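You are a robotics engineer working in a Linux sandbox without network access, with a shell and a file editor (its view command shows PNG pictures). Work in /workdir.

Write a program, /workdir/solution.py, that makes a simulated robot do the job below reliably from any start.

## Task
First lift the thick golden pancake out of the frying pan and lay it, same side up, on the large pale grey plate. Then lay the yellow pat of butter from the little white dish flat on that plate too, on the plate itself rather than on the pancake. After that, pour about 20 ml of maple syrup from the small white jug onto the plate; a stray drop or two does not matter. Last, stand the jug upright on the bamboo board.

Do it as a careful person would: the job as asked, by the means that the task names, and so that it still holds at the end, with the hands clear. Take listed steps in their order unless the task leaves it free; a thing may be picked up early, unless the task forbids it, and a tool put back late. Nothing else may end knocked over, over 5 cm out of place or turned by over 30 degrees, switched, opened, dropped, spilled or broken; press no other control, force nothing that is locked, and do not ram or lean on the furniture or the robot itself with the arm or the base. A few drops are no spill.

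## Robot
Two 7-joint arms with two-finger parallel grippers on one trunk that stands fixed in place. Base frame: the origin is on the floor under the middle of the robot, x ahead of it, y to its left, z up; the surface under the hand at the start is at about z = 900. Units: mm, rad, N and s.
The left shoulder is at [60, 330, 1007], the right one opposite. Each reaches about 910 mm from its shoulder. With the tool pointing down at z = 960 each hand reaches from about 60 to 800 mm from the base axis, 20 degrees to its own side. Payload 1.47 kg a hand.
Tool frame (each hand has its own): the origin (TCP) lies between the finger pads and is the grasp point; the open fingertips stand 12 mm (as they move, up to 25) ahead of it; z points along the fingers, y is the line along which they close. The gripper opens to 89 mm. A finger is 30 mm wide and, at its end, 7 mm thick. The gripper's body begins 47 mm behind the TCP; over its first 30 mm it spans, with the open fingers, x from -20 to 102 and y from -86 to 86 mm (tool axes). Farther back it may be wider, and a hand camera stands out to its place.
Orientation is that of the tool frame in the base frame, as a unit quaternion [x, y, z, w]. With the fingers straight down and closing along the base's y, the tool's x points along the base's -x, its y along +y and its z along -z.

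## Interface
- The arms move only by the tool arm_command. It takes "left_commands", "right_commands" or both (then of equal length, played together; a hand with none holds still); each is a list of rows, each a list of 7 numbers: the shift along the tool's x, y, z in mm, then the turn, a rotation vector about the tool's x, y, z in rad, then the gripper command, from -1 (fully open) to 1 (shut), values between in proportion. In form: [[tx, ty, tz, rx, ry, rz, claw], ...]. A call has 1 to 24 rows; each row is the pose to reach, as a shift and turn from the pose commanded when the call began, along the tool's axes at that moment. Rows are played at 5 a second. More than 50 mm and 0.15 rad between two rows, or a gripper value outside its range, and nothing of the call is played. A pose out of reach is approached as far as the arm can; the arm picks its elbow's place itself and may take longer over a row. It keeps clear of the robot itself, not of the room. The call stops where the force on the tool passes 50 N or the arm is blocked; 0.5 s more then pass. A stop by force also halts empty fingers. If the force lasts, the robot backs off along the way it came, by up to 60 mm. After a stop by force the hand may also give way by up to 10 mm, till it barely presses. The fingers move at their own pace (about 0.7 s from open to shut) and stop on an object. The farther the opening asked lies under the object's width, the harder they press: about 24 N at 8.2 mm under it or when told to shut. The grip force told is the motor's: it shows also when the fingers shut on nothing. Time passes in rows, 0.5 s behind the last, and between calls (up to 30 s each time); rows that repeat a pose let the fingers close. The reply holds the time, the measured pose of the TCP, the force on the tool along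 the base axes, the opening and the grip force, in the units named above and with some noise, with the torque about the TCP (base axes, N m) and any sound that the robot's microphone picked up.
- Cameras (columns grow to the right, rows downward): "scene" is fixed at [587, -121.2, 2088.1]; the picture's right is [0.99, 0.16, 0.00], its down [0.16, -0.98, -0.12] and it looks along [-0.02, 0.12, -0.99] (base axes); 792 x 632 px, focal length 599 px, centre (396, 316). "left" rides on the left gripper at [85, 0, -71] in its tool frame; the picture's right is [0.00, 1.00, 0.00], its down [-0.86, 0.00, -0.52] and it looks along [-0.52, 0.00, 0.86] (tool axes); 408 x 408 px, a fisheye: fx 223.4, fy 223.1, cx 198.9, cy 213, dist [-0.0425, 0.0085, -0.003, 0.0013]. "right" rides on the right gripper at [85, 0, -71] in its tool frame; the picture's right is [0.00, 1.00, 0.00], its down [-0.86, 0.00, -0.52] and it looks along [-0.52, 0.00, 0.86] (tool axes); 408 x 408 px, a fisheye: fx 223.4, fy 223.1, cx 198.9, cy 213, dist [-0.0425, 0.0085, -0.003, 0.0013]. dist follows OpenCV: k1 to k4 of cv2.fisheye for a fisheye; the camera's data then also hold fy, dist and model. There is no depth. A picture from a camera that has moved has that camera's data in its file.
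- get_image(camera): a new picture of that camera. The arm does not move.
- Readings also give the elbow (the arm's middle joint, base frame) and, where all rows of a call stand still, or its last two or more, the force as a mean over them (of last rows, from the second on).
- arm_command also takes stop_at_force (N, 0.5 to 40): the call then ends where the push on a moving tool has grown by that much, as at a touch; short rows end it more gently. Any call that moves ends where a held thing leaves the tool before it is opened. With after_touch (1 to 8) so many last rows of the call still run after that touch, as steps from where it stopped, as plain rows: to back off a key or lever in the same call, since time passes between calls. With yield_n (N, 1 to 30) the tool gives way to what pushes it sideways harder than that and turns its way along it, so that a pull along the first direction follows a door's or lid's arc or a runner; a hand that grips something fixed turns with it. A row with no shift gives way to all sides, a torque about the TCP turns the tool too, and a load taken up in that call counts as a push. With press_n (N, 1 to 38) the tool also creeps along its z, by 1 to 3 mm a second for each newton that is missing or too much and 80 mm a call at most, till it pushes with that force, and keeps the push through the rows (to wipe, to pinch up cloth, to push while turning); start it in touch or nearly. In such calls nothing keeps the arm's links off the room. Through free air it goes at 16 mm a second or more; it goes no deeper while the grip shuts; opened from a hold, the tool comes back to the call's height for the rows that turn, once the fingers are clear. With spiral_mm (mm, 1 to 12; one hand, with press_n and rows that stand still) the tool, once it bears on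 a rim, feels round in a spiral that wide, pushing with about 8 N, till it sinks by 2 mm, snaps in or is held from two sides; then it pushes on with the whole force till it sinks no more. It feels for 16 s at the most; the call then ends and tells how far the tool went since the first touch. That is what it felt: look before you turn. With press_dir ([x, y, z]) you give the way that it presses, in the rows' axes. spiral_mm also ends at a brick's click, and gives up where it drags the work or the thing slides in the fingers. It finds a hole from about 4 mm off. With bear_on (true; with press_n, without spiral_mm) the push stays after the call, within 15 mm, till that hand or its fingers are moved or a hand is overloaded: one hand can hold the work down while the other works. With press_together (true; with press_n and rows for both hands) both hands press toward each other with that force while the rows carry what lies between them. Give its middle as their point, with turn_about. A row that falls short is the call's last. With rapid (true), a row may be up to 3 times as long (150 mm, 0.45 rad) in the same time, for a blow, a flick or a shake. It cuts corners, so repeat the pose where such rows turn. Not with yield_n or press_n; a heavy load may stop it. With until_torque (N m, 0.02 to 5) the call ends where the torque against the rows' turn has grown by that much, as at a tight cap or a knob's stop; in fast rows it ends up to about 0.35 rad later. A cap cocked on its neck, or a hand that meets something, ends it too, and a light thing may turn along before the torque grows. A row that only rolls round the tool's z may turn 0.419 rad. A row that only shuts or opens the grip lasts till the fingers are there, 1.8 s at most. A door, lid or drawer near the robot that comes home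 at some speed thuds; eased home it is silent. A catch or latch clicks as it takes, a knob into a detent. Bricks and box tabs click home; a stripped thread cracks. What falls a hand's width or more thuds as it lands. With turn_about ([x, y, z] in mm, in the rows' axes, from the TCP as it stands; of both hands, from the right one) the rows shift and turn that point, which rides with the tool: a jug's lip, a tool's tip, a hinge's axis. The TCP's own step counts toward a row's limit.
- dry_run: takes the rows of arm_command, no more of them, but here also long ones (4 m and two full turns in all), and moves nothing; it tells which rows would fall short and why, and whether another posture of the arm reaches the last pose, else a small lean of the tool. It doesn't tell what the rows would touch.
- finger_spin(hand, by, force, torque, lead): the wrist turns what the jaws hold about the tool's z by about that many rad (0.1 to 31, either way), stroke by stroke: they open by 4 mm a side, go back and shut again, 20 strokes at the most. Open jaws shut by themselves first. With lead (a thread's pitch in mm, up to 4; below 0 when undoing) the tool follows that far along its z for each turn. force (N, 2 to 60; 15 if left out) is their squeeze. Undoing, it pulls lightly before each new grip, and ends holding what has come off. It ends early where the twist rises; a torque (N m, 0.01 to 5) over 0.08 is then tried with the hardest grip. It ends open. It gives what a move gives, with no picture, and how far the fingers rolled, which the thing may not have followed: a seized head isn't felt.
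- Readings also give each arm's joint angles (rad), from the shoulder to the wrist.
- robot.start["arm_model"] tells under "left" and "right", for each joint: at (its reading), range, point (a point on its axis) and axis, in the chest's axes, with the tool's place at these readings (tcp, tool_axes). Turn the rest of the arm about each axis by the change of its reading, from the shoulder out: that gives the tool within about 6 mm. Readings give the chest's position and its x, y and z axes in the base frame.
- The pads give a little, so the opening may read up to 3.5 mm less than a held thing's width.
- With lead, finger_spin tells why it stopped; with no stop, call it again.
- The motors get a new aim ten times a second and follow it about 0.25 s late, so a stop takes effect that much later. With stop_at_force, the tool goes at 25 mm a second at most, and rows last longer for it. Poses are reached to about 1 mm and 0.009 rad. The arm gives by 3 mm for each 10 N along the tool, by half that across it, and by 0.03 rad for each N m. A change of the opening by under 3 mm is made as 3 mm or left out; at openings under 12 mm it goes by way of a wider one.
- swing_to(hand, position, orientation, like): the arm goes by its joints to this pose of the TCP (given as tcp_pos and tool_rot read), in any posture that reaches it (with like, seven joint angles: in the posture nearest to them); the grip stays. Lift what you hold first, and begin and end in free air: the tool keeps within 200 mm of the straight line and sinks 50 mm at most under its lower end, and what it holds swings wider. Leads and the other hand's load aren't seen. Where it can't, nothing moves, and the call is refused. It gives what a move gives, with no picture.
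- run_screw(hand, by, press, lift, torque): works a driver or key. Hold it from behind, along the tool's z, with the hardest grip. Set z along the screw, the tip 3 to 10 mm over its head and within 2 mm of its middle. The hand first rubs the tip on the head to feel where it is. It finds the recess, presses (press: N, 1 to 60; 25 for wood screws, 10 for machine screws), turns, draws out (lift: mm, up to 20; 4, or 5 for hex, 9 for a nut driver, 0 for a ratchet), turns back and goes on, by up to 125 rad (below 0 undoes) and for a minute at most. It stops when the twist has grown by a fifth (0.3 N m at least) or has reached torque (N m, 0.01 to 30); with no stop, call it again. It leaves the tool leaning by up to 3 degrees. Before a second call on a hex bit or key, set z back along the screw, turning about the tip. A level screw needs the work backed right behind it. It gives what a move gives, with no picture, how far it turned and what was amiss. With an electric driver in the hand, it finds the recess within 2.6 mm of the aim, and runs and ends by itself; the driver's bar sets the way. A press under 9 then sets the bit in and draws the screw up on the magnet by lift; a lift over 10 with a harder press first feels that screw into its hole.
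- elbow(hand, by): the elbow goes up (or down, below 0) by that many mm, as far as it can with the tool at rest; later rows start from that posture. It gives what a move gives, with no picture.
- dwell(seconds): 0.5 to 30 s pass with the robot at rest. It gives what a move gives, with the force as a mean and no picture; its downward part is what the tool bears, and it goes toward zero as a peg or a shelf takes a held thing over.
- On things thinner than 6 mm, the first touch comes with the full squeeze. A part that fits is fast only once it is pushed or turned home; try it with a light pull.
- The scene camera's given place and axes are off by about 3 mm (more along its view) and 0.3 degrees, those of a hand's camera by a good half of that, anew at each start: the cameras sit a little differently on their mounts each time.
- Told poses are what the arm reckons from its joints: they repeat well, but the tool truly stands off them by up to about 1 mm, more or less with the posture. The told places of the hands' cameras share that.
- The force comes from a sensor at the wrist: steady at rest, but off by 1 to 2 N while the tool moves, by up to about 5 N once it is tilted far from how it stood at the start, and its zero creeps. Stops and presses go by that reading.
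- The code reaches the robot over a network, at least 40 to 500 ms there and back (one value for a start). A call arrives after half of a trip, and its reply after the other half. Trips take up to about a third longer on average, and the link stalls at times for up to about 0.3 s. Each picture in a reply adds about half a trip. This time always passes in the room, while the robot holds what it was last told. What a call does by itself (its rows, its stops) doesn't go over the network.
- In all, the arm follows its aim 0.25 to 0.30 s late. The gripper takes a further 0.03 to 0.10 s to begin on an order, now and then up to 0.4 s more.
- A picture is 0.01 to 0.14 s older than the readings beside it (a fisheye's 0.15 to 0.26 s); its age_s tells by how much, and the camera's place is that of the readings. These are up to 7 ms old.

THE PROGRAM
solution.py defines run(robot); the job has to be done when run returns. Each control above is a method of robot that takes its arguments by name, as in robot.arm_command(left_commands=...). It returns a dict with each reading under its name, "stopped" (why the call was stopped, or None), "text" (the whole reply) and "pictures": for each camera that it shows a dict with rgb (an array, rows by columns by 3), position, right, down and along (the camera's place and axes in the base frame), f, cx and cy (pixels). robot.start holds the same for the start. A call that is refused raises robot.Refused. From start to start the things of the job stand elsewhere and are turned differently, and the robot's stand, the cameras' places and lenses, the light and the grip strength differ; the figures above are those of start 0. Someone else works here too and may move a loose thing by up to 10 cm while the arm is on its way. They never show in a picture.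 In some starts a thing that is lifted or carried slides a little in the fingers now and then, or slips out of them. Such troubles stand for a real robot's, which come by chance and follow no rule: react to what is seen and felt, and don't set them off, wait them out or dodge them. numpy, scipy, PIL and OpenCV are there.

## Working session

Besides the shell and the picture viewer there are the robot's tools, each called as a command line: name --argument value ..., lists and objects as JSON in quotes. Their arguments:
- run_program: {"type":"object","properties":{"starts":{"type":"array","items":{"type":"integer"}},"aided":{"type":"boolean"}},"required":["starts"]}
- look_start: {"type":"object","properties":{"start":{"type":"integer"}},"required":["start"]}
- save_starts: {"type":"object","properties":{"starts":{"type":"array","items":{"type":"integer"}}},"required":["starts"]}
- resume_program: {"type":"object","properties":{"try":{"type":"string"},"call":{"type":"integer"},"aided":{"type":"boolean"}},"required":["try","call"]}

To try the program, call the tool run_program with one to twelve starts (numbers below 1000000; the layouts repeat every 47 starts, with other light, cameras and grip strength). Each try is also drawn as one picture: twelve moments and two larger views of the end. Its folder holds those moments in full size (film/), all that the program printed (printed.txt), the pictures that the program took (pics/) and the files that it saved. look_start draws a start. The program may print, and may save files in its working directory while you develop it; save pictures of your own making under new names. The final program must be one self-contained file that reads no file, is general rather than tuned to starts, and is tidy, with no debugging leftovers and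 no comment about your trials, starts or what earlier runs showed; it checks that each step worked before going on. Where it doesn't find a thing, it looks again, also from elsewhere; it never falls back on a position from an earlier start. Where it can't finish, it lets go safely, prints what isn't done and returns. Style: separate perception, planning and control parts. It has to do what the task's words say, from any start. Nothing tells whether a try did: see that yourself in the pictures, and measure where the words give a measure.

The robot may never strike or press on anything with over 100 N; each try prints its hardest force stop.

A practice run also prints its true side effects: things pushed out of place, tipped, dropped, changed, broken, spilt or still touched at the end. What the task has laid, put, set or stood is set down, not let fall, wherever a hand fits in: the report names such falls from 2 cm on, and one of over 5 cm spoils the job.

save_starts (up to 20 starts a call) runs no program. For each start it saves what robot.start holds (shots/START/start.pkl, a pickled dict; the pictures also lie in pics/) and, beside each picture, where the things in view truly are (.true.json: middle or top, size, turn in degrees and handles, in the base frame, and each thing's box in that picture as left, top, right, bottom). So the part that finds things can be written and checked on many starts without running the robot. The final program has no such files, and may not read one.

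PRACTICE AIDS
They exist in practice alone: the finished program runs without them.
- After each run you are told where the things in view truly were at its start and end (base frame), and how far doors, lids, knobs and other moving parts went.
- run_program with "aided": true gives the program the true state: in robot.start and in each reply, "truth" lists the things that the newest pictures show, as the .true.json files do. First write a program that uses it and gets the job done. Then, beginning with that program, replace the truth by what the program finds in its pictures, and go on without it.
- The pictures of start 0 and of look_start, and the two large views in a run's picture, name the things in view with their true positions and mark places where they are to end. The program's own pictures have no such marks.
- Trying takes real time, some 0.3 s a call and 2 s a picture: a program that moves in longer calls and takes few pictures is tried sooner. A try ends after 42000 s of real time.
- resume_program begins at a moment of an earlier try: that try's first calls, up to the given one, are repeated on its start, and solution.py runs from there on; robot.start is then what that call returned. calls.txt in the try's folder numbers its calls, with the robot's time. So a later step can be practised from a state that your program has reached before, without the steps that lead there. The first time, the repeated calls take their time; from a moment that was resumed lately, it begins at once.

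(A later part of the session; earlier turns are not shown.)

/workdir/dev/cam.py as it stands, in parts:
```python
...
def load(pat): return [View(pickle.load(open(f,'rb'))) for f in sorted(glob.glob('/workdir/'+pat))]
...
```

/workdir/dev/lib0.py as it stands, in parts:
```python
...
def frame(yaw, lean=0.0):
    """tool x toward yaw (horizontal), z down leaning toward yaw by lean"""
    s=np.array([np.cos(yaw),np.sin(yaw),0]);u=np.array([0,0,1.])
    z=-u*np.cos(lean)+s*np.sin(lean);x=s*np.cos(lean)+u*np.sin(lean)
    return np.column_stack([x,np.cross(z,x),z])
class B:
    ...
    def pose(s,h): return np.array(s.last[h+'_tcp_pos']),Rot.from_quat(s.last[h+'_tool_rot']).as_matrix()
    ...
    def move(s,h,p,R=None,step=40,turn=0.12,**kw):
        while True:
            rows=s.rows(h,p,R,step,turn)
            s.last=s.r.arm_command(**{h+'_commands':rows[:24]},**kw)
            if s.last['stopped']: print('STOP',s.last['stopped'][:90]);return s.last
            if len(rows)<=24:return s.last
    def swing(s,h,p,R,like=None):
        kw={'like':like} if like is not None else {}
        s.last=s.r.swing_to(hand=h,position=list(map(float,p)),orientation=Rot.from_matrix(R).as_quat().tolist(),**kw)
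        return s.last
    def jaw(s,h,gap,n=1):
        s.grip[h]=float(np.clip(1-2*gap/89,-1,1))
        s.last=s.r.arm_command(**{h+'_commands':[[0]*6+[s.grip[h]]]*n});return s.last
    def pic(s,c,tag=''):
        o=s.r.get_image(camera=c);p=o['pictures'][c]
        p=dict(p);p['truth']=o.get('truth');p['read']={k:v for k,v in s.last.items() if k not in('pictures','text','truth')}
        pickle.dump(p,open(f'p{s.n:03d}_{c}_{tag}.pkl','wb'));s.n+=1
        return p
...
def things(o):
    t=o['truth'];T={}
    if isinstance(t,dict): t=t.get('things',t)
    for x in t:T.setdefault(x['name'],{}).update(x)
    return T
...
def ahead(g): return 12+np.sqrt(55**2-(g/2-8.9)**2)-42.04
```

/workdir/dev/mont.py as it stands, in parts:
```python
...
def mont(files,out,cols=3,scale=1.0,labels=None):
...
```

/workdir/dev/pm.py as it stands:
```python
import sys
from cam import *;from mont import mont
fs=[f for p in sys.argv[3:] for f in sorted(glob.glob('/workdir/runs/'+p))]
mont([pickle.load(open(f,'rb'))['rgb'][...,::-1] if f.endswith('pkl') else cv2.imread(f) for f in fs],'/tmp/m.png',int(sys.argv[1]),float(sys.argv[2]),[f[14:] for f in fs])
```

```bash
cd /workdir; grep -v STOP runs/008_start11/printed.txt | cut -c1-200 | sed 's/\.0\b//g' | head -68; cd dev;python3 pm.py 6 .7 '008*/p*_[lo][0-5].pkl' '008*/p*_[DW][0-5].pkl'
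```

```text
g0 [469.9, 349.6, 934.6] Fz 0.3 gap 21.3 2.3 | ([470, 349, 914], [914, 914, 914, 914], 919)
l0 [469.9, 350.5, 979.8] Fz 0.1 gap 20.8 1.9 | ([470, 350, 959], [959, 959, 959, 959], 964)
p0 [481, 94.8, 932.8] Fz 0.4 gap 20.8 1.2 | ([481, 94, 912], [912, 912, 912, 912], 918)
o0 [481.1, 94.8, 932.8] Fz 0 gap 34 0.1 | ([480, 100, 912], [912, 912, 912, 912], 918)
u0 [481, 95.5, 976.1] Fz 0.2 gap 34 0.1 | ([480, 110, 940], [949, 931, 931, 949], 951)
g1 [479.9, 110.1, 966.8] Fz 0 gap 20 0 | ([479, 118, 930], [939, 921, 921, 939], 941)
l1 [480.2, 109.7, 1011.6] Fz 0 gap 20 0.1 | ([479, 122, 975], [981, 969, 969, 981], 986)
p1 [530.3, 94.5, 942.1] Fz 1.1 gap 20 0.2 | ([530, 99, 914], [915, 914, 914, 915], 924)
o1 [530.4, 94.6, 942.2] Fz 0.1 gap 34 0 | ([530, 108, 913], [910, 912, 912, 910], 919)
u1 [531.1, 95.2, 975.8] Fz -0.2 gap 34 0.1 | ([530, 115, 939], [933, 945, 945, 933], 951)
g2 [530.1, 115.1, 964.7] Fz 0.2 gap 20 0.1 | ([529, 130, 927], [919, 935, 934, 919], 939)
l2 [529.4, 115.2, 1010.6] Fz -0.1 gap 19.7 0 | ([529, 129, 973], [967, 980, 979, 967], 985)
p2 [482.2, 158.7, 941.7] Fz 2.1 gap 20 0.1 | ([481, 175, 914], [907, 917, 918, 908], 924)
o2 [481.3, 160.4, 942.2] Fz 1.9 gap 45.6 0 | ([480, 180, 916], [918, 921, 922, 917], 924)
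u2 [481.7, 160.3, 975] Fz -0.1 gap 44.8 0 | ([480, 185, 945], [943, 941, 942, 941], 953)
g3 [480, 184.7, 968.6] Fz 0 gap 18.1 0 | ([480, 196, 937], [933, 934, 933, 935], 945)
l3 [480.5, 185.2, 1014.1] Fz -0.1 gap 18.1 0.1 | ([480, 196, 982], [979, 980, 979, 980], 991)
p3 [407.4, 94.4, 944.9] Fz 1.6 gap 18.1 0.2 | ([408, 106, 914], [911, 915, 914, 920], 922)
o3 [406.3, 94.7, 945] Fz 1 gap 44.8 0 | ([407, 120, 916], [913, 918, 916, 921], 924)
u3 [406.5, 95.5, 975.5] Fz 0.2 gap 44.8 0.1 | ([407, 121, 946], [943, 947, 946, 952], 954)
g4 [406.9, 121.1, 970.2] Fz 0.4 gap 20.8 0.1 | ([410, 134, 939], [936, 940, 938, 944], 947)
l4 [406.9, 121.1, 1013.6] Fz -0.1 gap 20.8 0.1 | ([410, 134, 983], [980, 984, 982, 988], 991)
p4 [481, 10.6, 944.9] Fz 1.8 gap 20.8 0 | ([484, 23, 914], [911, 914, 914, 920], 922)
o4 [481.1, 11, 945.2] Fz 0.6 gap 44.8 0.1 | ([484, 28, 914], [911, 916, 915, 920], 923)
u4 [480.8, 10.4, 975.8] Fz -0.2 gap 44.8 0.1 | ([473, 38, 932], [919, 936, 945, 922], 952)
g5 [473.2, 38, 968.9] Fz 0.4 gap 20 0.1 | ([468, 61, 925], [912, 913, 932, 935], 943)
l5 [472.9, 38.1, 1013.6] Fz 0.3 gap 20 0 | ([441, 49, 914], [913, 912, 911, 912], 922)
p5 [481.6, 95.1, 932.3] Fz 0.8 gap 20 0.1 | ([441, 49, 914], [913, 912, 911, 912], 922)
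o5 [481.6, 95.2, 932.3] Fz 0.3 gap 44.8 0 | ([441, 49, 914], [913, 912, 911, 912], 922)
u5 [480.8, 95.3, 976.1] Fz 0 gap 44.8 0.2 | ([441, 49, 914], [913, 912, 911, 912], 922)
D0 [841.9, 358.9, 967.6] Fz -0.2 gap 88.8 0 | ([849, 359, 960], [950, 950, 972, 950], 977)
 157.7 [841.9, 358.9, 968.1] F [-0.8, -0.3, 0.4] [0.08, -0.08, 0.05] gap 79.9 0.4  
 159.1 [841.8, 358.9, 968.6] F [-0.9, -0.3, 1.2] [0.08, -0.08, 0.05] gap 70.7 1.7  
 160.4 [842.5, 358.6, 969.7] F [-1, -0.3, 2.4] [0.03, -0.11, 0.04] gap 61.6 3  
G0 [842.5, 358.6, 969.7] Fz 2.4 gap 61.6 3 | ([853, 358, 960], [955, 967, 964, 954], 978)
L0 [830, 359.2, 1008.2] Fz -1 gap 61.3 1.2 | ([841, 358, 990], [983, 981, 993, 982], 1010)
W0 [830, 359, 1008] Fz -1.1 gap 61.3 1.3 | ([840, 358, 984], [977, 981, 982, 975], 1008)
U0 [829.8, 359.7, 1020] Fz -0.1 gap 88.8 0.1 | ([851, 358, 960], [950, 955, 967, 950], 977)
D1 [841, 357.7, 975.7] Fz -0.5 gap 88.8 0.1 | ([851, 358, 960], [950, 955, 967, 950], 977)
 185.9 [840.9, 357.8, 976] F [-0.7, 0.2, -0.1] [0.04, -0.1, 0.02] gap 79.9 0.5  
 187.3 [841, 358.1, 976.1] F [-0.8, -0.1, 1] [0.07, -0.08, 0.03] gap 70.5 1.2  
 188.7 [841, 358.1, 976] F [-0.9, 0, 1.8] [0.07, -0.11, 0.03] gap 59.9 2.7  
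G1 [841, 358.1, 976] Fz 1.8 gap 59.9 2.7 | ([853, 358, 959], [952, 954, 972, 950], 977)
L1 [830.1, 357.8, 1014.8] Fz -0.7 gap 59.1 1 | ([839, 361, 981], [976, 985, 994, 963], 1018)
W1 [830.2, 357.7, 1014.7] Fz -0.8 gap 59.1 0.6 | ([839, 362, 980], [976, 984, 992, 962], 1016)
U1 [828.7, 357.3, 1025.6] Fz -0.1 gap 88.3 0 | ([854, 360, 960], [950, 955, 972, 950], 977)
D2 [844, 359.2, 976.1] Fz 0.3 gap 88.3 0.1 | ([854, 360, 960], [950, 955, 972, 950], 977)
 214.7 [843.8, 359.3, 975.6] F [-0.9, 0.1, 0.1] [0.04, -0.09, 0.02] gap 79.7 0.9  
 216.1 [843.8, 359.3, 976] F [-1.2, 0, 0.8] [0.02, -0.13, 0.02] gap 69.1 1.4  
 218.1 [843.8, 359.2, 976.3] F [-1.3, -0.2, 0.9] [0.04, -0.16, 0.03] gap 62.1 1.4  
G2 [843.8, 359.2, 976.3] Fz 0.9 gap 62.1 1.4 | ([857, 359, 960], [947, 950, 972, 965], 977)
L2 [832, 360.9, 1016.4] Fz -0.8 gap 61.6 0.5 | ([843, 356, 982], [966, 971, 994, 980], 1021)
W2 [832.1, 360.8, 1016.3] Fz -0.9 gap 61.6 0.7 | ([843, 356, 981], [966, 971, 993, 980], 1020)
U2 [831.7, 360.3, 1025.5] Fz -0.5 gap 88.8 0 | ([860, 355, 960], [950, 955, 967, 950], 977)
D3 [848.2, 355.4, 978.6] Fz 0.2 gap 88.8 0.1 | ([860, 355, 960], [950, 966, 967, 950], 977)
 243.6 [848.1, 355.4, 979.4] F [-0.8, -0.1, 0.1] [0.05, -0.08, 0.04] gap 79.7 0.1  
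 249.5 [848.1, 355.4, 979.4] F [-1, -0.1, 0.2] [0.06, -0.1, 0.04] gap 72.1 0.1  
 251.1 [847.9, 355.4, 980.2] F [-1, 0, 0.7] [0.03, -0.11, 0.03] gap 58.9 1.2  
G3 [847.9, 355.4, 980.2] Fz 0.7 gap 58.9 1.2 | ([863, 354, 960], [950, 960, 967, 950], 977)
L3 [836.1, 354.9, 1019.2] Fz -0.3 gap 58.3 0 | ([864, 349, 960], [950, 966, 967, 950], 977)
W3 [836.2, 355, 1019.3] Fz -0.1 gap 58.3 0 | ([864, 349, 960], [950, 966, 967, 950], 977)
U3 [836, 354.4, 1030.4] Fz -0.4 gap 88.8 0.1 | ([868, 344, 960], [950, 966, 967, 950], 977)
D4 [855.9, 344.8, 982] Fz 0.1 gap 88.8 0.1 | ([868, 344, 960], [950, 966, 967, 950], 977)
 276.8 [855.4, 344.7, 981.2] F [-0.8, -0.2, -0.2] [0.06, -0.1, 0.04] gap 79.7 0.1  
 278.2 [855.4, 344.7, 981.2] F [-0.6, -0.1, -0.2] [0.04, -0.08, 0.03] gap 71.6 0.1  
 279.5 [855.4, 344.8, 981.4] F [-1.1, -0.3, 0] [0.08, -0.12, 0.05] gap 58.1 0.5  
G4 [855.4, 344.8, 981.4] Fz 0 gap 58.1 0.5 | ([875, 342, 960], [950, 966, 967, 950], 977)
L4 [843.3, 343.4, 1021.4] Fz -0.2 gap 57.5 0 | ([877, 341, 960], [950, 966, 972, 950], 977)
```

View /tmp/m.png

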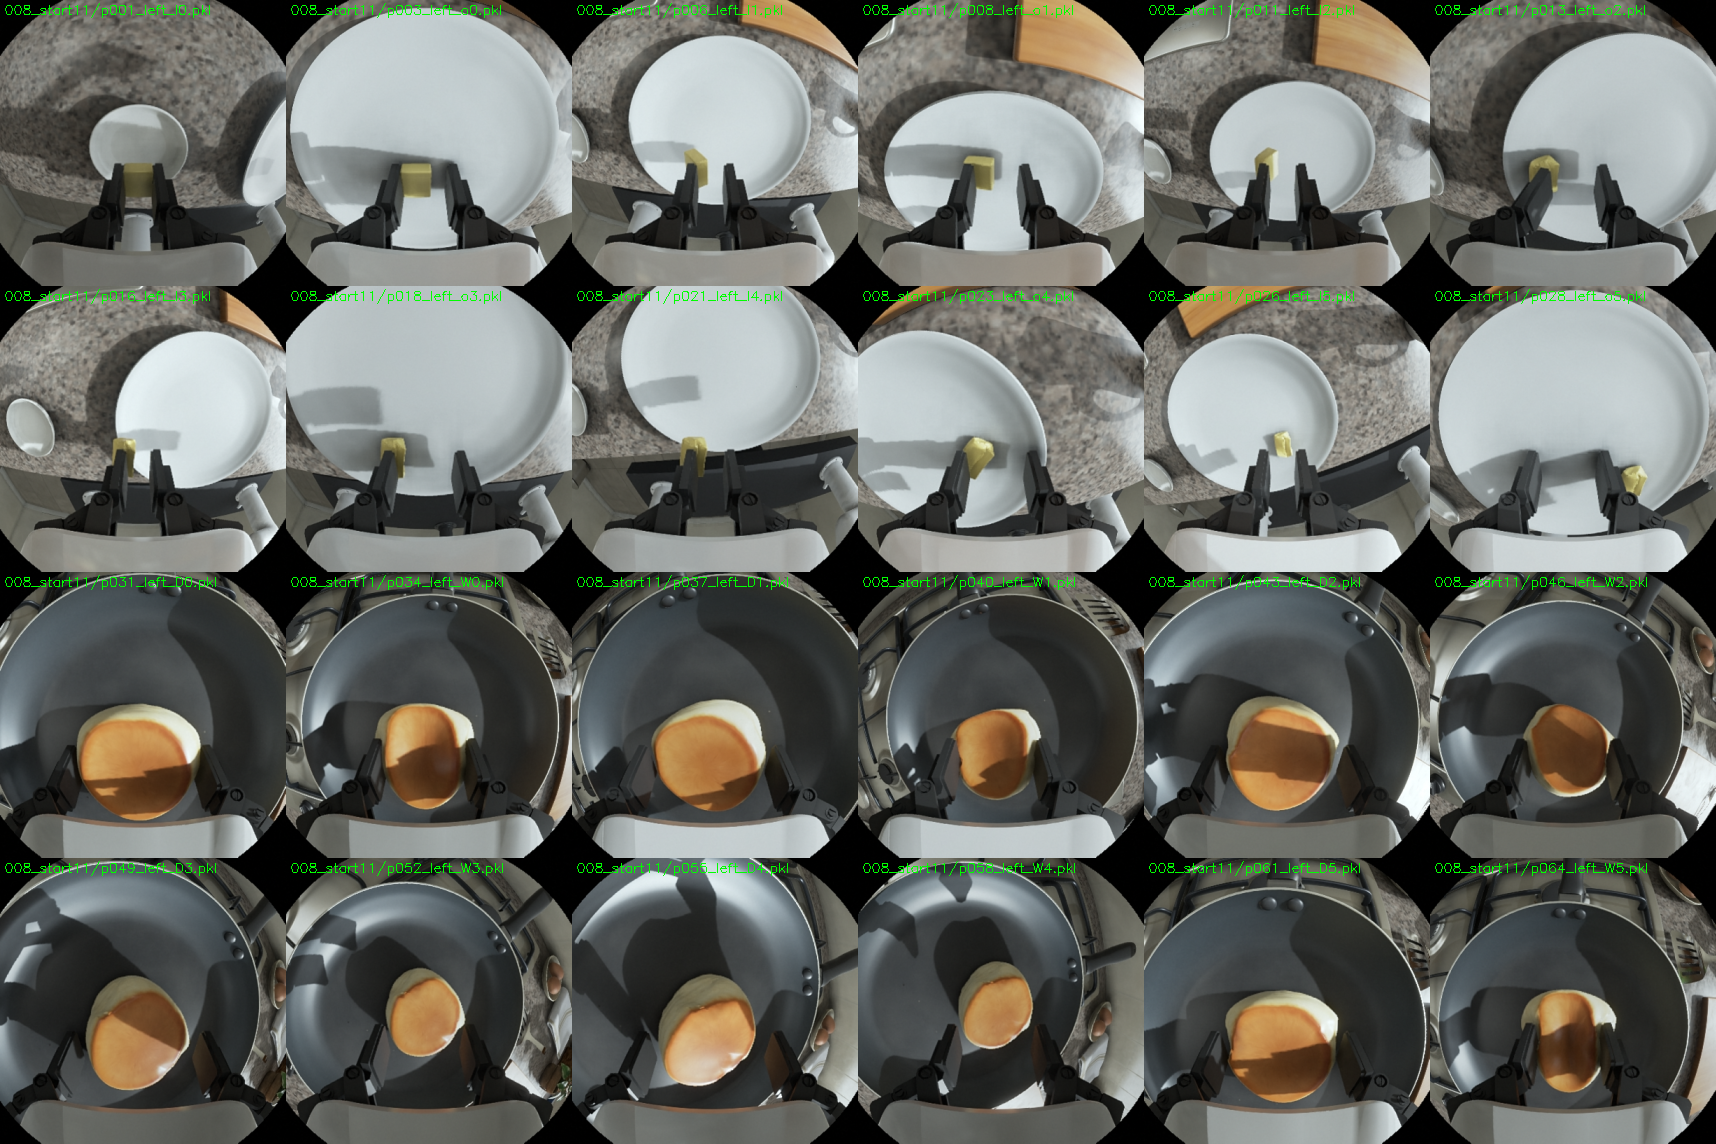

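```bash
cd /workdir; head -16 runs/008_start11/calls.txt; ls -l --time-style=full-iso runs/*/solution.py runs/*/film.png | awk '{print $7,$9}'
cat >> dev/lib0.py <<'E'
def tracer(b,h,n):
    def tr(tag):
        t=things(b.pic(h,tag)).get(n);o=b.last
        print(tag,o['clock'],o[h+'_tcp_pos'],'F',o[h+'_force'],'gap',o[h+'_finger_gap'],o[h+'_grasp_force'],'|',t and (t['centre'],[k[2] for k in t['corners']],t['top_z']));return t
    return tr
E
cat dev/lib0.py > solution.py; cat >> solution.py <<'E'
def run(robot):
    b=B(robot);h='left';tr=tracer(b,h,'butter pat');b.grip[h]=1-2*20.5/89
    p,R=b.pose(h);tr('s')
    b.jaw(h,30);tr('o30')
    b.last=robot.dwell(seconds=3);tr('w')
    b.move(h,p+R[:,1]*-6,R,step=1.5);tr('y-')
    b.move(h,p+R[:,0]*-8+R[:,1]*-6,R,step=2);tr('x-')
    b.jaw(h,60);tr('o60')
    b.move(h,p+R[:,0]*30+R[:,1]*-6,R,step=45);tr('xfast')
    b.move(h,p+R[:,0]*30+R[:,1]*-26,R,step=45);tr('yfast')
    b.move(h,b.pose(h)[0]+[0,0,45],R,step=48);tr('upfast')
E
```

```text
1 3.6 s swing_to
2 7.2 s swing_to
3 9.4 s arm_command
4 11.0 s arm_command
5 13.9 s arm_command
6 15.3 s arm_command
7 15.8 s get_image
8 18.0 s arm_command
9 18.4 s get_image
10 22.2 s arm_command
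11 23.9 s arm_command
12 27.5 s arm_command
13 28.0 s get_image
14 29.6 s arm_command
15 30.1 s get_image
16 32.4 s arm_command
00:00:00.000000000 runs/003_start0/film.png
05:29:14.407986059 runs/003_start0/solution.py
00:00:00.000000000 runs/004_start0/film.png
05:32:46.756717472 runs/004_start0/solution.py
00:00:00.000000000 runs/005_start0/film.png
05:38:08.419057073 runs/005_start0/solution.py
00:00:00.000000000 runs/006_start0/film.png
05:45:58.035021588 runs/006_start0/solution.py
00:00:00.000000000 runs/007_start0/film.png
05:54:09.878002851 runs/007_start0/solution.py
00:00:00.000000000 runs/007_start47/film.png
05:54:09.713808634 runs/007_start47/solution.py
00:00:00.000000000 runs/008_start11/film.png
06:23:03.719506401 runs/008_start11/solution.py
```

resume_program --try "008_start11" --call 13 --aided true

```text
start 11: the program ran to its end; ended at 49 s after 17 calls; force stops 0; side effects: none; picture: runs/009_start11/film.png
truly, at the start (base frame, mm): golden pancake middle [849.0, 359.0, 960.0]; serving plate middle [481.0, 95.0, 912.0], turned 91.0 degrees; butter pat middle [470.0, 350.0, 914.0]; syrup jug middle [531.0, -207.0, 940.0], turned -165.0 degrees; bamboo board top [762.0, -160.0, 918.0], turned -90.0 degrees; butter dish middle [470.0, 350.0, 910.0], turned -90.0 degrees; oven temperature dial middle [337.0, 315.0, 806.0], turned to 0.0 degrees (shut 0.0, open 260.0)
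truly, at the end (base frame, mm): golden pancake middle [849.0, 359.0, 960.0]; serving plate middle [481.0, 95.0, 912.0], turned 91.0 degrees; butter pat middle [516.0, 159.0, 917.0]; syrup jug middle [531.0, -207.0, 940.0], turned -165.0 degrees; bamboo board top [762.0, -160.0, 918.0], turned -90.0 degrees; butter dish middle [470.0, 350.0, 910.0], turned -90.0 degrees; front right knob middle [677.0, 365.0, 916.0], turned to 0.0 degrees (shut 0.0, open 160.0); oven temperature dial middle [337.0, 315.0, 806.0], turned to 0.0 degrees (shut 0.0, open 260.0); back right knob middle [677.0, 445.0, 916.0], turned to 0.0 degrees (shut 0.0, open 160.0); bamboo board middle [762.0, -160.0, 909.0], turned -90.0 degrees; small dark pancake middle [692.0, -528.0, 929.0]; fork middle [750.0, -202.0, 929.0], turned -2.0 degrees; back left knob middle [677.0, 525.0, 916.0], turned to 0.0 degrees (shut 0.0, open 160.0)
truly, parts that move: oven temperature dial turns from 0 (shut) to 260 (open) degrees: 0 at the start, 0 to 0 on the way, 0 at the end; front right knob turns from 0 (shut) to 160 (open) degrees: 0 at the start, 0 to 0 on the way, 0 at the end; back right knob turns from 0 (shut) to 160 (open) degrees: 0 at the start, 0 to 0 on the way, 0 at the end; back left knob turns from 0 (shut) to 160 (open) degrees: 0 at the start, 0 to 0 on the way, 0 at the end; front left knob turns from 0 (shut) to 160 (open) degrees: 0 at the start, 0 to 0 on the way, 0 at the end; oven mode dial turns from 0 (shut) to 270 (open) degrees: 0 at the start, 0 to 0 on the way, 0 at the end; oven door turns from 0 (shut) to 88 (open) degrees: -0 at the start, -0 to -0 on the way, -0 at the end; top kitchen unit drawer slides from 0 (shut) to 475 (open) mm: 0 at the start, 0 to 0 on the way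, 0 at the end
s 28.0 [480.9, 94.9, 932.6] F [0.1, 0.0, 0.3] gap 20.8 2.3 | ([481.0, 94.0, 912.0], [912.0, 912.0, 912.0, 912.0], 918.0)
o30 30.2 [481.0, 94.9, 932.6] F [0.0, -0.1, -0.1] gap 30.0 0.0 | ([481.0, 98.0, 912.0], [912.0, 912.0, 912.0, 912.0], 918.0)
w 34.8 [481.0, 94.9, 932.6] F [-0.2, -0.1, -0.2] gap 30.0 0.0 | ([481.0, 98.0, 912.0], [912.0, 912.0, 912.0, 912.0], 918.0)
y- 37.4 [480.5, 100.9, 932.4] F [-0.1, -0.4, -0.1] gap 30.0 0.1 | ([480.0, 105.0, 912.0], [912.0, 912.0, 912.0, 912.0], 918.0)
x- 40.0 [472.6, 100.2, 932.6] F [0.0, -0.1, 0.1] gap 30.0 0.0 | ([472.0, 104.0, 912.0], [912.0, 912.0, 912.0, 912.0], 918.0)
o60 42.3 [471.8, 100.8, 932.8] F [-0.1, -0.2, 0.0] gap 59.9 0.0 | ([470.0, 119.0, 914.0], [917.0, 911.0, 911.0, 917.0], 921.0)
xfast 44.1 [510.9, 102.7, 932.4] F [-0.1, -0.2, 0.1] gap 59.9 0.1 | ([509.0, 121.0, 914.0], [917.0, 910.0, 910.0, 917.0], 920.0)
yfast 45.9 [508.2, 123.1, 933.0] F [0.3, -0.1, 0.1] gap 59.9 0.0 | ([507.0, 142.0, 914.0], [916.0, 911.0, 911.0, 917.0], 921.0)
upfast 47.8 [508.4, 123.5, 977.9] F [-0.2, 0.0, 0.2] gap 59.9 0.1 | ([516.0, 159.0, 917.0], [914.0, 920.0, 921.0, 913.0], 928.0)
```

```bash
cd /workdir/dev; cat > pz.py <<'E'
import sys
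from cam import *;from mont import mont
x0,y0,x1,y1=map(int,sys.argv[3].split(','))
fs=[f for p in sys.argv[4:] for f in sorted(glob.glob('/workdir/runs/'+p))]
mont([(pickle.load(open(f,'rb'))['rgb'][...,::-1] if f.endswith('pkl') else cv2.imread(f))[y0:y1,x0:x1] for f in fs],'/tmp/m.png',int(sys.argv[1]),float(sys.argv[2]),[f[14:] for f in fs])
E
python3 pz.py 4 3.2 130,200,270,310 '008*/p*_[glpou]0.pkl' '009*/p*_o30.pkl' '009*/p*_o60.pkl' '009*/p*_yfast.pkl'
```

```text
(no output)
```

View /tmp/m.png

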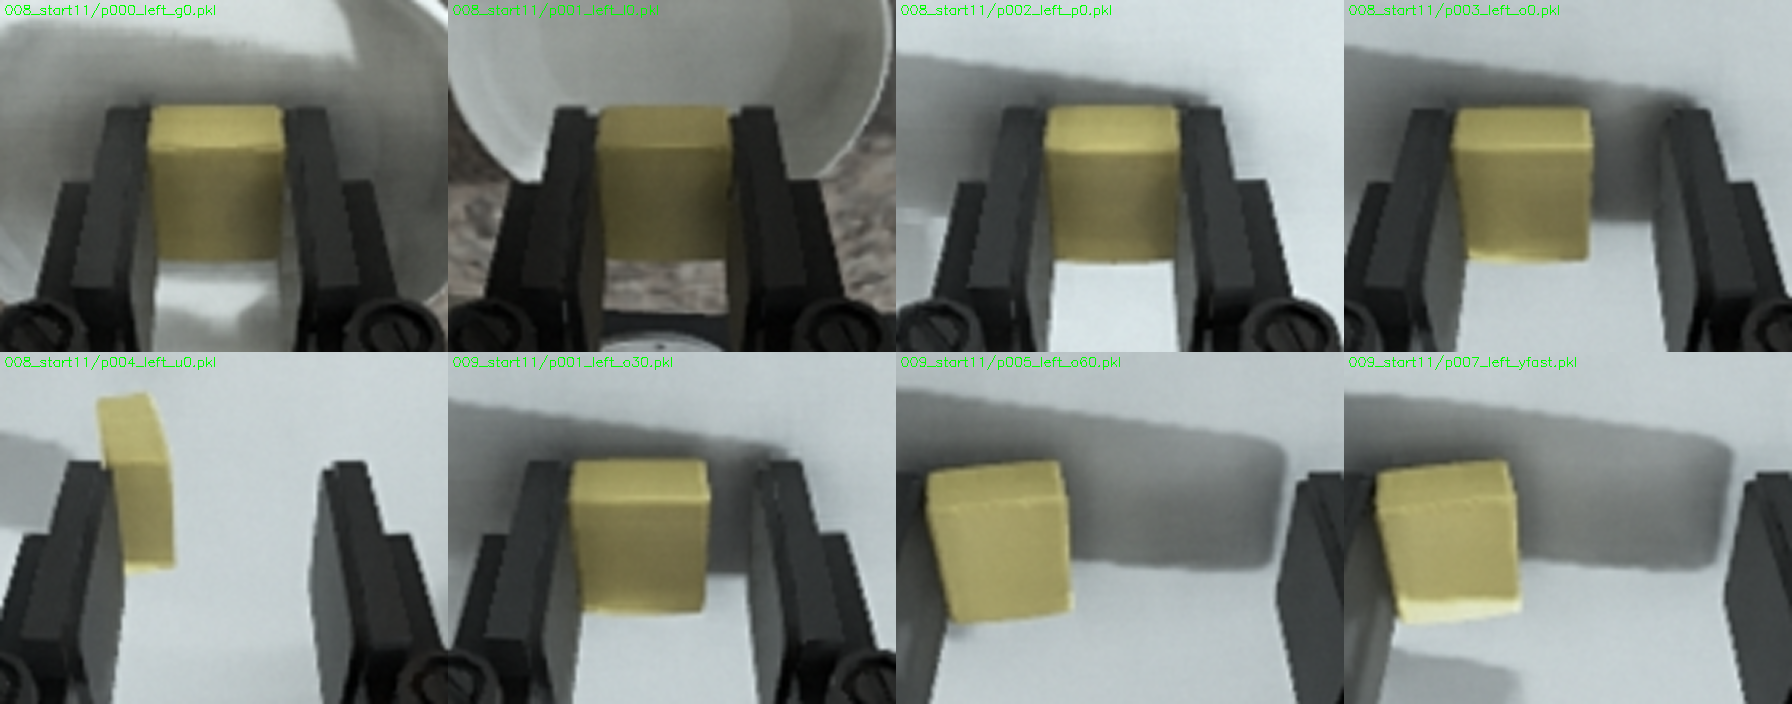

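```bash
cd /workdir; 
cat dev/lib0.py > solution.py; cat >> solution.py <<'E'
def run(robot):
    b=B(robot);h='left';tr=tracer(b,h,'butter pat');b.grip[h]=1-2*38/89
    p,R=b.pose(h);tr('s')
    b.move(h,p+R[:,1]*11,R,step=2);tr('push')
    b.move(h,p,R,step=2);tr('back')
    b.move(h,p+R[:,1]*-9,R,step=2);tr('push2')
    b.move(h,p,R,step=2);tr('back2')
    for g in [23.5,22.7,22,21.3,20.5]:
        b.jaw(h,g,2);tr(f'g{g}');b.move(h,p+[0,0,5],R,step=2);tr('lift');b.move(h,p,R,step=2);b.jaw(h,34);tr('open')
E
```

```text
(no output)
```

resume_program --try "008_start11" --call 5 --aided true

```text
start 11: the program ran to its end; ended at 66 s after 44 calls; force stops 0; side effects: butter is still touched; picture: runs/010_start11/film.png
truly, at the start (base frame, mm): golden pancake middle [849.0, 359.0, 960.0]; serving plate middle [481.0, 95.0, 912.0], turned 91.0 degrees; butter pat middle [470.0, 350.0, 914.0]; syrup jug middle [531.0, -207.0, 940.0], turned -165.0 degrees; bamboo board top [762.0, -160.0, 918.0], turned -90.0 degrees; butter dish middle [470.0, 350.0, 910.0], turned -90.0 degrees; oven temperature dial middle [337.0, 315.0, 806.0], turned to 0.0 degrees (shut 0.0, open 260.0)
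truly, at the end (base frame, mm): golden pancake middle [849.0, 359.0, 960.0]; serving plate middle [481.0, 95.0, 912.0], turned 91.0 degrees; butter pat middle [470.0, 343.0, 914.0]; syrup jug middle [531.0, -207.0, 940.0], turned -165.0 degrees; bamboo board top [762.0, -160.0, 918.0], turned -90.0 degrees; butter dish middle [470.0, 349.0, 910.0], turned -90.0 degrees; oven temperature dial middle [337.0, 315.0, 806.0], turned to 0.0 degrees (shut 0.0, open 260.0); front right knob middle [677.0, 365.0, 916.0], turned to 0.0 degrees (shut 0.0, open 160.0); back right knob middle [677.0, 445.0, 916.0], turned to 0.0 degrees (shut 0.0, open 160.0); back left knob middle [677.0, 525.0, 916.0], turned to 0.0 degrees (shut 0.0, open 160.0); front left knob middle [677.0, 605.0, 916.0], turned to 0.0 degrees (shut 0.0, open 160.0); oven mode dial middle [337.0, 655.0, 806.0], turned to 0.0 degrees (shut 0.0, open 270.0); small dark pancake middle [692.0, -528.0, 929.0]; frying pan middle [942.0, 343.0, 977.0], turned -4.0 degrees; small burner cap middle [825.0, 618.0, 923.0], turned -90.0 degrees; oven door middle [366.0, 485.0, 520.0], turned to -0.0 degrees (shut 0.0, open 88.0)
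truly, parts that move: oven temperature dial turns from 0 (shut) to 260 (open) degrees: 0 at the start, 0 to 0 on the way, 0 at the end; front right knob turns from 0 (shut) to 160 (open) degrees: 0 at the start, 0 to 0 on the way, 0 at the end; back right knob turns from 0 (shut) to 160 (open) degrees: 0 at the start, 0 to 0 on the way, 0 at the end; back left knob turns from 0 (shut) to 160 (open) degrees: 0 at the start, 0 to 0 on the way, 0 at the end; front left knob turns from 0 (shut) to 160 (open) degrees: 0 at the start, 0 to 0 on the way, 0 at the end; oven mode dial turns from 0 (shut) to 270 (open) degrees: 0 at the start, 0 to 0 on the way, 0 at the end; oven door turns from 0 (shut) to 88 (open) degrees: -0 at the start, -0 to -0 on the way, -0 at the end
p 38.3 0.0 | ([470.0, 350.0, 914.0], [914.0, 914.0, 914.0, 914.0], 919.0)
push 16.8 [471.0, 339.0, 935.1] F [0.3, 0.5, 0.4] gap 38.1 0.0 | ([470.0, 346.0, 914.0], [914.0, 914.0, 914.0, 914.0], 919.0)
back 19.5 [469.4, 349.9, 933.9] F [-0.3, -0.2, -0.1] gap 38.3 0.1 | ([469.0, 357.0, 914.0], [914.0, 914.0, 914.0, 914.0], 919.0)
push2 22.2 [468.8, 358.9, 933.8] F [0.0, -0.1, 0.1] gap 38.3 0.0 | ([468.0, 366.0, 914.0], [914.0, 914.0, 914.0, 914.0], 919.0)
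back2 24.7 [469.9, 349.6, 934.7] F [-0.1, 0.2, 0.0] gap 38.3 0.0 | ([469.0, 356.0, 914.0], [913.0, 915.0, 915.0, 913.0], 919.0)
g23.5 27.1 [469.8, 349.5, 934.6] F [-0.1, 0.1, 0.0] gap 23.2 0.0 | ([470.0, 349.0, 914.0], [914.0, 914.0, 914.0, 914.0], 919.0)
lift 29.3 [470.0, 349.4, 939.8] F [-0.1, -0.2, 1.1] gap 23.2 0.1 | ([470.0, 349.0, 915.0], [918.0, 911.0, 911.0, 918.0], 921.0)
open 33.0 [469.2, 349.8, 933.8] F [0.0, -0.2, 0.0] gap 33.5 0.2 | ([469.0, 355.0, 913.0], [913.0, 914.0, 914.0, 913.0], 919.0)
g22.7 35.2 [469.4, 349.9, 934.2] F [0.2, 0.2, 0.5] gap 23.2 0.9 | ([469.0, 350.0, 913.0], [913.0, 913.0, 914.0, 913.0], 919.0)
lift 37.5 [469.7, 349.7, 938.8] F [0.0, -0.2, -0.1] gap 22.7 0.2 | ([470.0, 349.0, 917.0], [917.0, 918.0, 918.0, 917.0], 923.0)
open 41.2 [469.6, 349.3, 934.2] F [0.0, -0.2, -0.1] gap 34.0 0.0 | ([469.0, 355.0, 913.0], [913.0, 914.0, 914.0, 913.0], 919.0)
g22 43.7 [469.7, 349.3, 934.4] F [-0.1, 0.1, 0.5] gap 22.4 2.0 | ([470.0, 349.0, 913.0], [913.0, 913.0, 913.0, 913.0], 919.0)
lift 46.0 [469.4, 349.7, 939.3] F [-0.1, -0.3, 0.1] gap 22.4 1.1 | ([470.0, 349.0, 918.0], [918.0, 918.0, 918.0, 918.0], 924.0)
open 49.6 [469.0, 349.9, 934.6] F [-0.1, -0.2, -0.2] gap 34.3 0.2 | ([469.0, 355.0, 913.0], [913.0, 914.0, 914.0, 913.0], 919.0)
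g21.3 51.8 [468.9, 349.9, 934.7] F [-0.3, 0.2, 0.6] gap 21.9 1.5 | ([469.0, 349.0, 913.0], [913.0, 913.0, 914.0, 913.0], 919.0)
lift 54.0 [470.4, 349.5, 939.5] F [0.1, 0.0, 0.1] gap 21.9 1.9 | ([470.0, 349.0, 918.0], [918.0, 918.0, 918.0, 918.0], 923.0)
open 57.5 [468.6, 349.6, 933.2] F [-0.1, -0.1, 0.3] gap 34.0 0.0 | ([469.0, 355.0, 913.0], [913.0, 913.0, 913.0, 913.0], 919.0)
g20.5 59.7 [469.3, 349.8, 934.0] F [-0.1, -0.2, 0.4] gap 20.8 2.5 | ([469.0, 349.0, 913.0], [913.0, 914.0, 914.0, 913.0], 919.0)
lift 61.9 [469.6, 349.6, 939.0] F [0.2, -0.1, -0.1] gap 20.8 2.2 | ([470.0, 349.0, 918.0], [918.0, 918.0, 918.0, 918.0], 924.0)
open 65.5 [469.5, 349.8, 934.1] F [0.2, -0.2, 0.2] gap 33.5 0.1 | ([470.0, 343.0, 914.0], [914.0, 913.0, 914.0, 914.0], 919.0)
```

```bash
cd /workdir; head -6 runs/010*/printed.txt
```

```text
s 13.9 [469.6, 349.7, 934.3] F [0.0, -0.2, 0.1] gap 38.3 0.0 | ([470.0, 350.0, 914.0], [914.0, 914.0, 914.0, 914.0], 919.0)
push 16.8 [471.0, 339.0, 935.1] F [0.3, 0.5, 0.4] gap 38.1 0.0 | ([470.0, 346.0, 914.0], [914.0, 914.0, 914.0, 914.0], 919.0)
back 19.5 [469.4, 349.9, 933.9] F [-0.3, -0.2, -0.1] gap 38.3 0.1 | ([469.0, 357.0, 914.0], [914.0, 914.0, 914.0, 914.0], 919.0)
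push2 22.2 [468.8, 358.9, 933.8] F [0.0, -0.1, 0.1] gap 38.3 0.0 | ([468.0, 366.0, 914.0], [914.0, 914.0, 914.0, 914.0], 919.0)
back2 24.7 [469.9, 349.6, 934.7] F [-0.1, 0.2, 0.0] gap 38.3 0.0 | ([469.0, 356.0, 914.0], [913.0, 915.0, 915.0, 913.0], 919.0)
g23.5 27.1 [469.8, 349.5, 934.6] F [-0.1, 0.1, 0.0] gap 23.2 0.0 | ([470.0, 349.0, 914.0], [914.0, 914.0, 914.0, 914.0], 919.0)
```

```bash
cd /workdir
cat dev/lib0.py > solution.py; cat >> solution.py <<'E'
def run(robot):
    b=B(robot);h='left';tr=tracer(b,h,'butter pat');T=things(robot.start)
    mode={-214:0,-37:1,-138:2,-111:3}[int(T['syrup jug']['centre'][1])]
    b.swing('right',[400,-400,1200],frame(0),[0,0,0,1.4,0,1.4,0])
    b.swing('left',[400,350,1100],frame(0),[0,0,0,1.4,0,1.4,0])
    t=T['butter pat']
    lean,depths,gap,op=[(0,[1.5,3,4.5,6],21,34),(.7,[3,5,7,9],21,34),(0,[4,9],32.5,46),(.35,[3,5,7,9],25,38)][mode]
    b.jaw(h,op)
    for dep in depths:
        c=np.array(t['centre']);k=np.array(t['corners']);e=sorted([k[0]-k[3],k[0]-k[1]],key=np.linalg.norm)
        d=e[1] if mode<2 else e[0] if mode==3 else np.cross(k[0]-k[2],[0,0,1])
        d=d*np.sign(d[0])
        R=frame(np.arctan2(d[1],d[0]),lean)
        g=np.array([c[0],c[1],919-dep])-R@[-15*(lean>0),0,ahead(gap)]
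        b.move(h,g+[0,0,20],R);b.move(h,g,R,step=4);b.move(h,g,R)
        b.jaw(h,gap);tr(f'g{dep}');b.move(h,g+[0,0,12],R,step=3);tr('lift');b.move(h,g,R,step=3);b.jaw(h,op);tr('open')
        b.move(h,g+[0,0,15],R,step=3);t=tr('up')
        if t['top_z']>921:break
E
```

```text
(no output)
```

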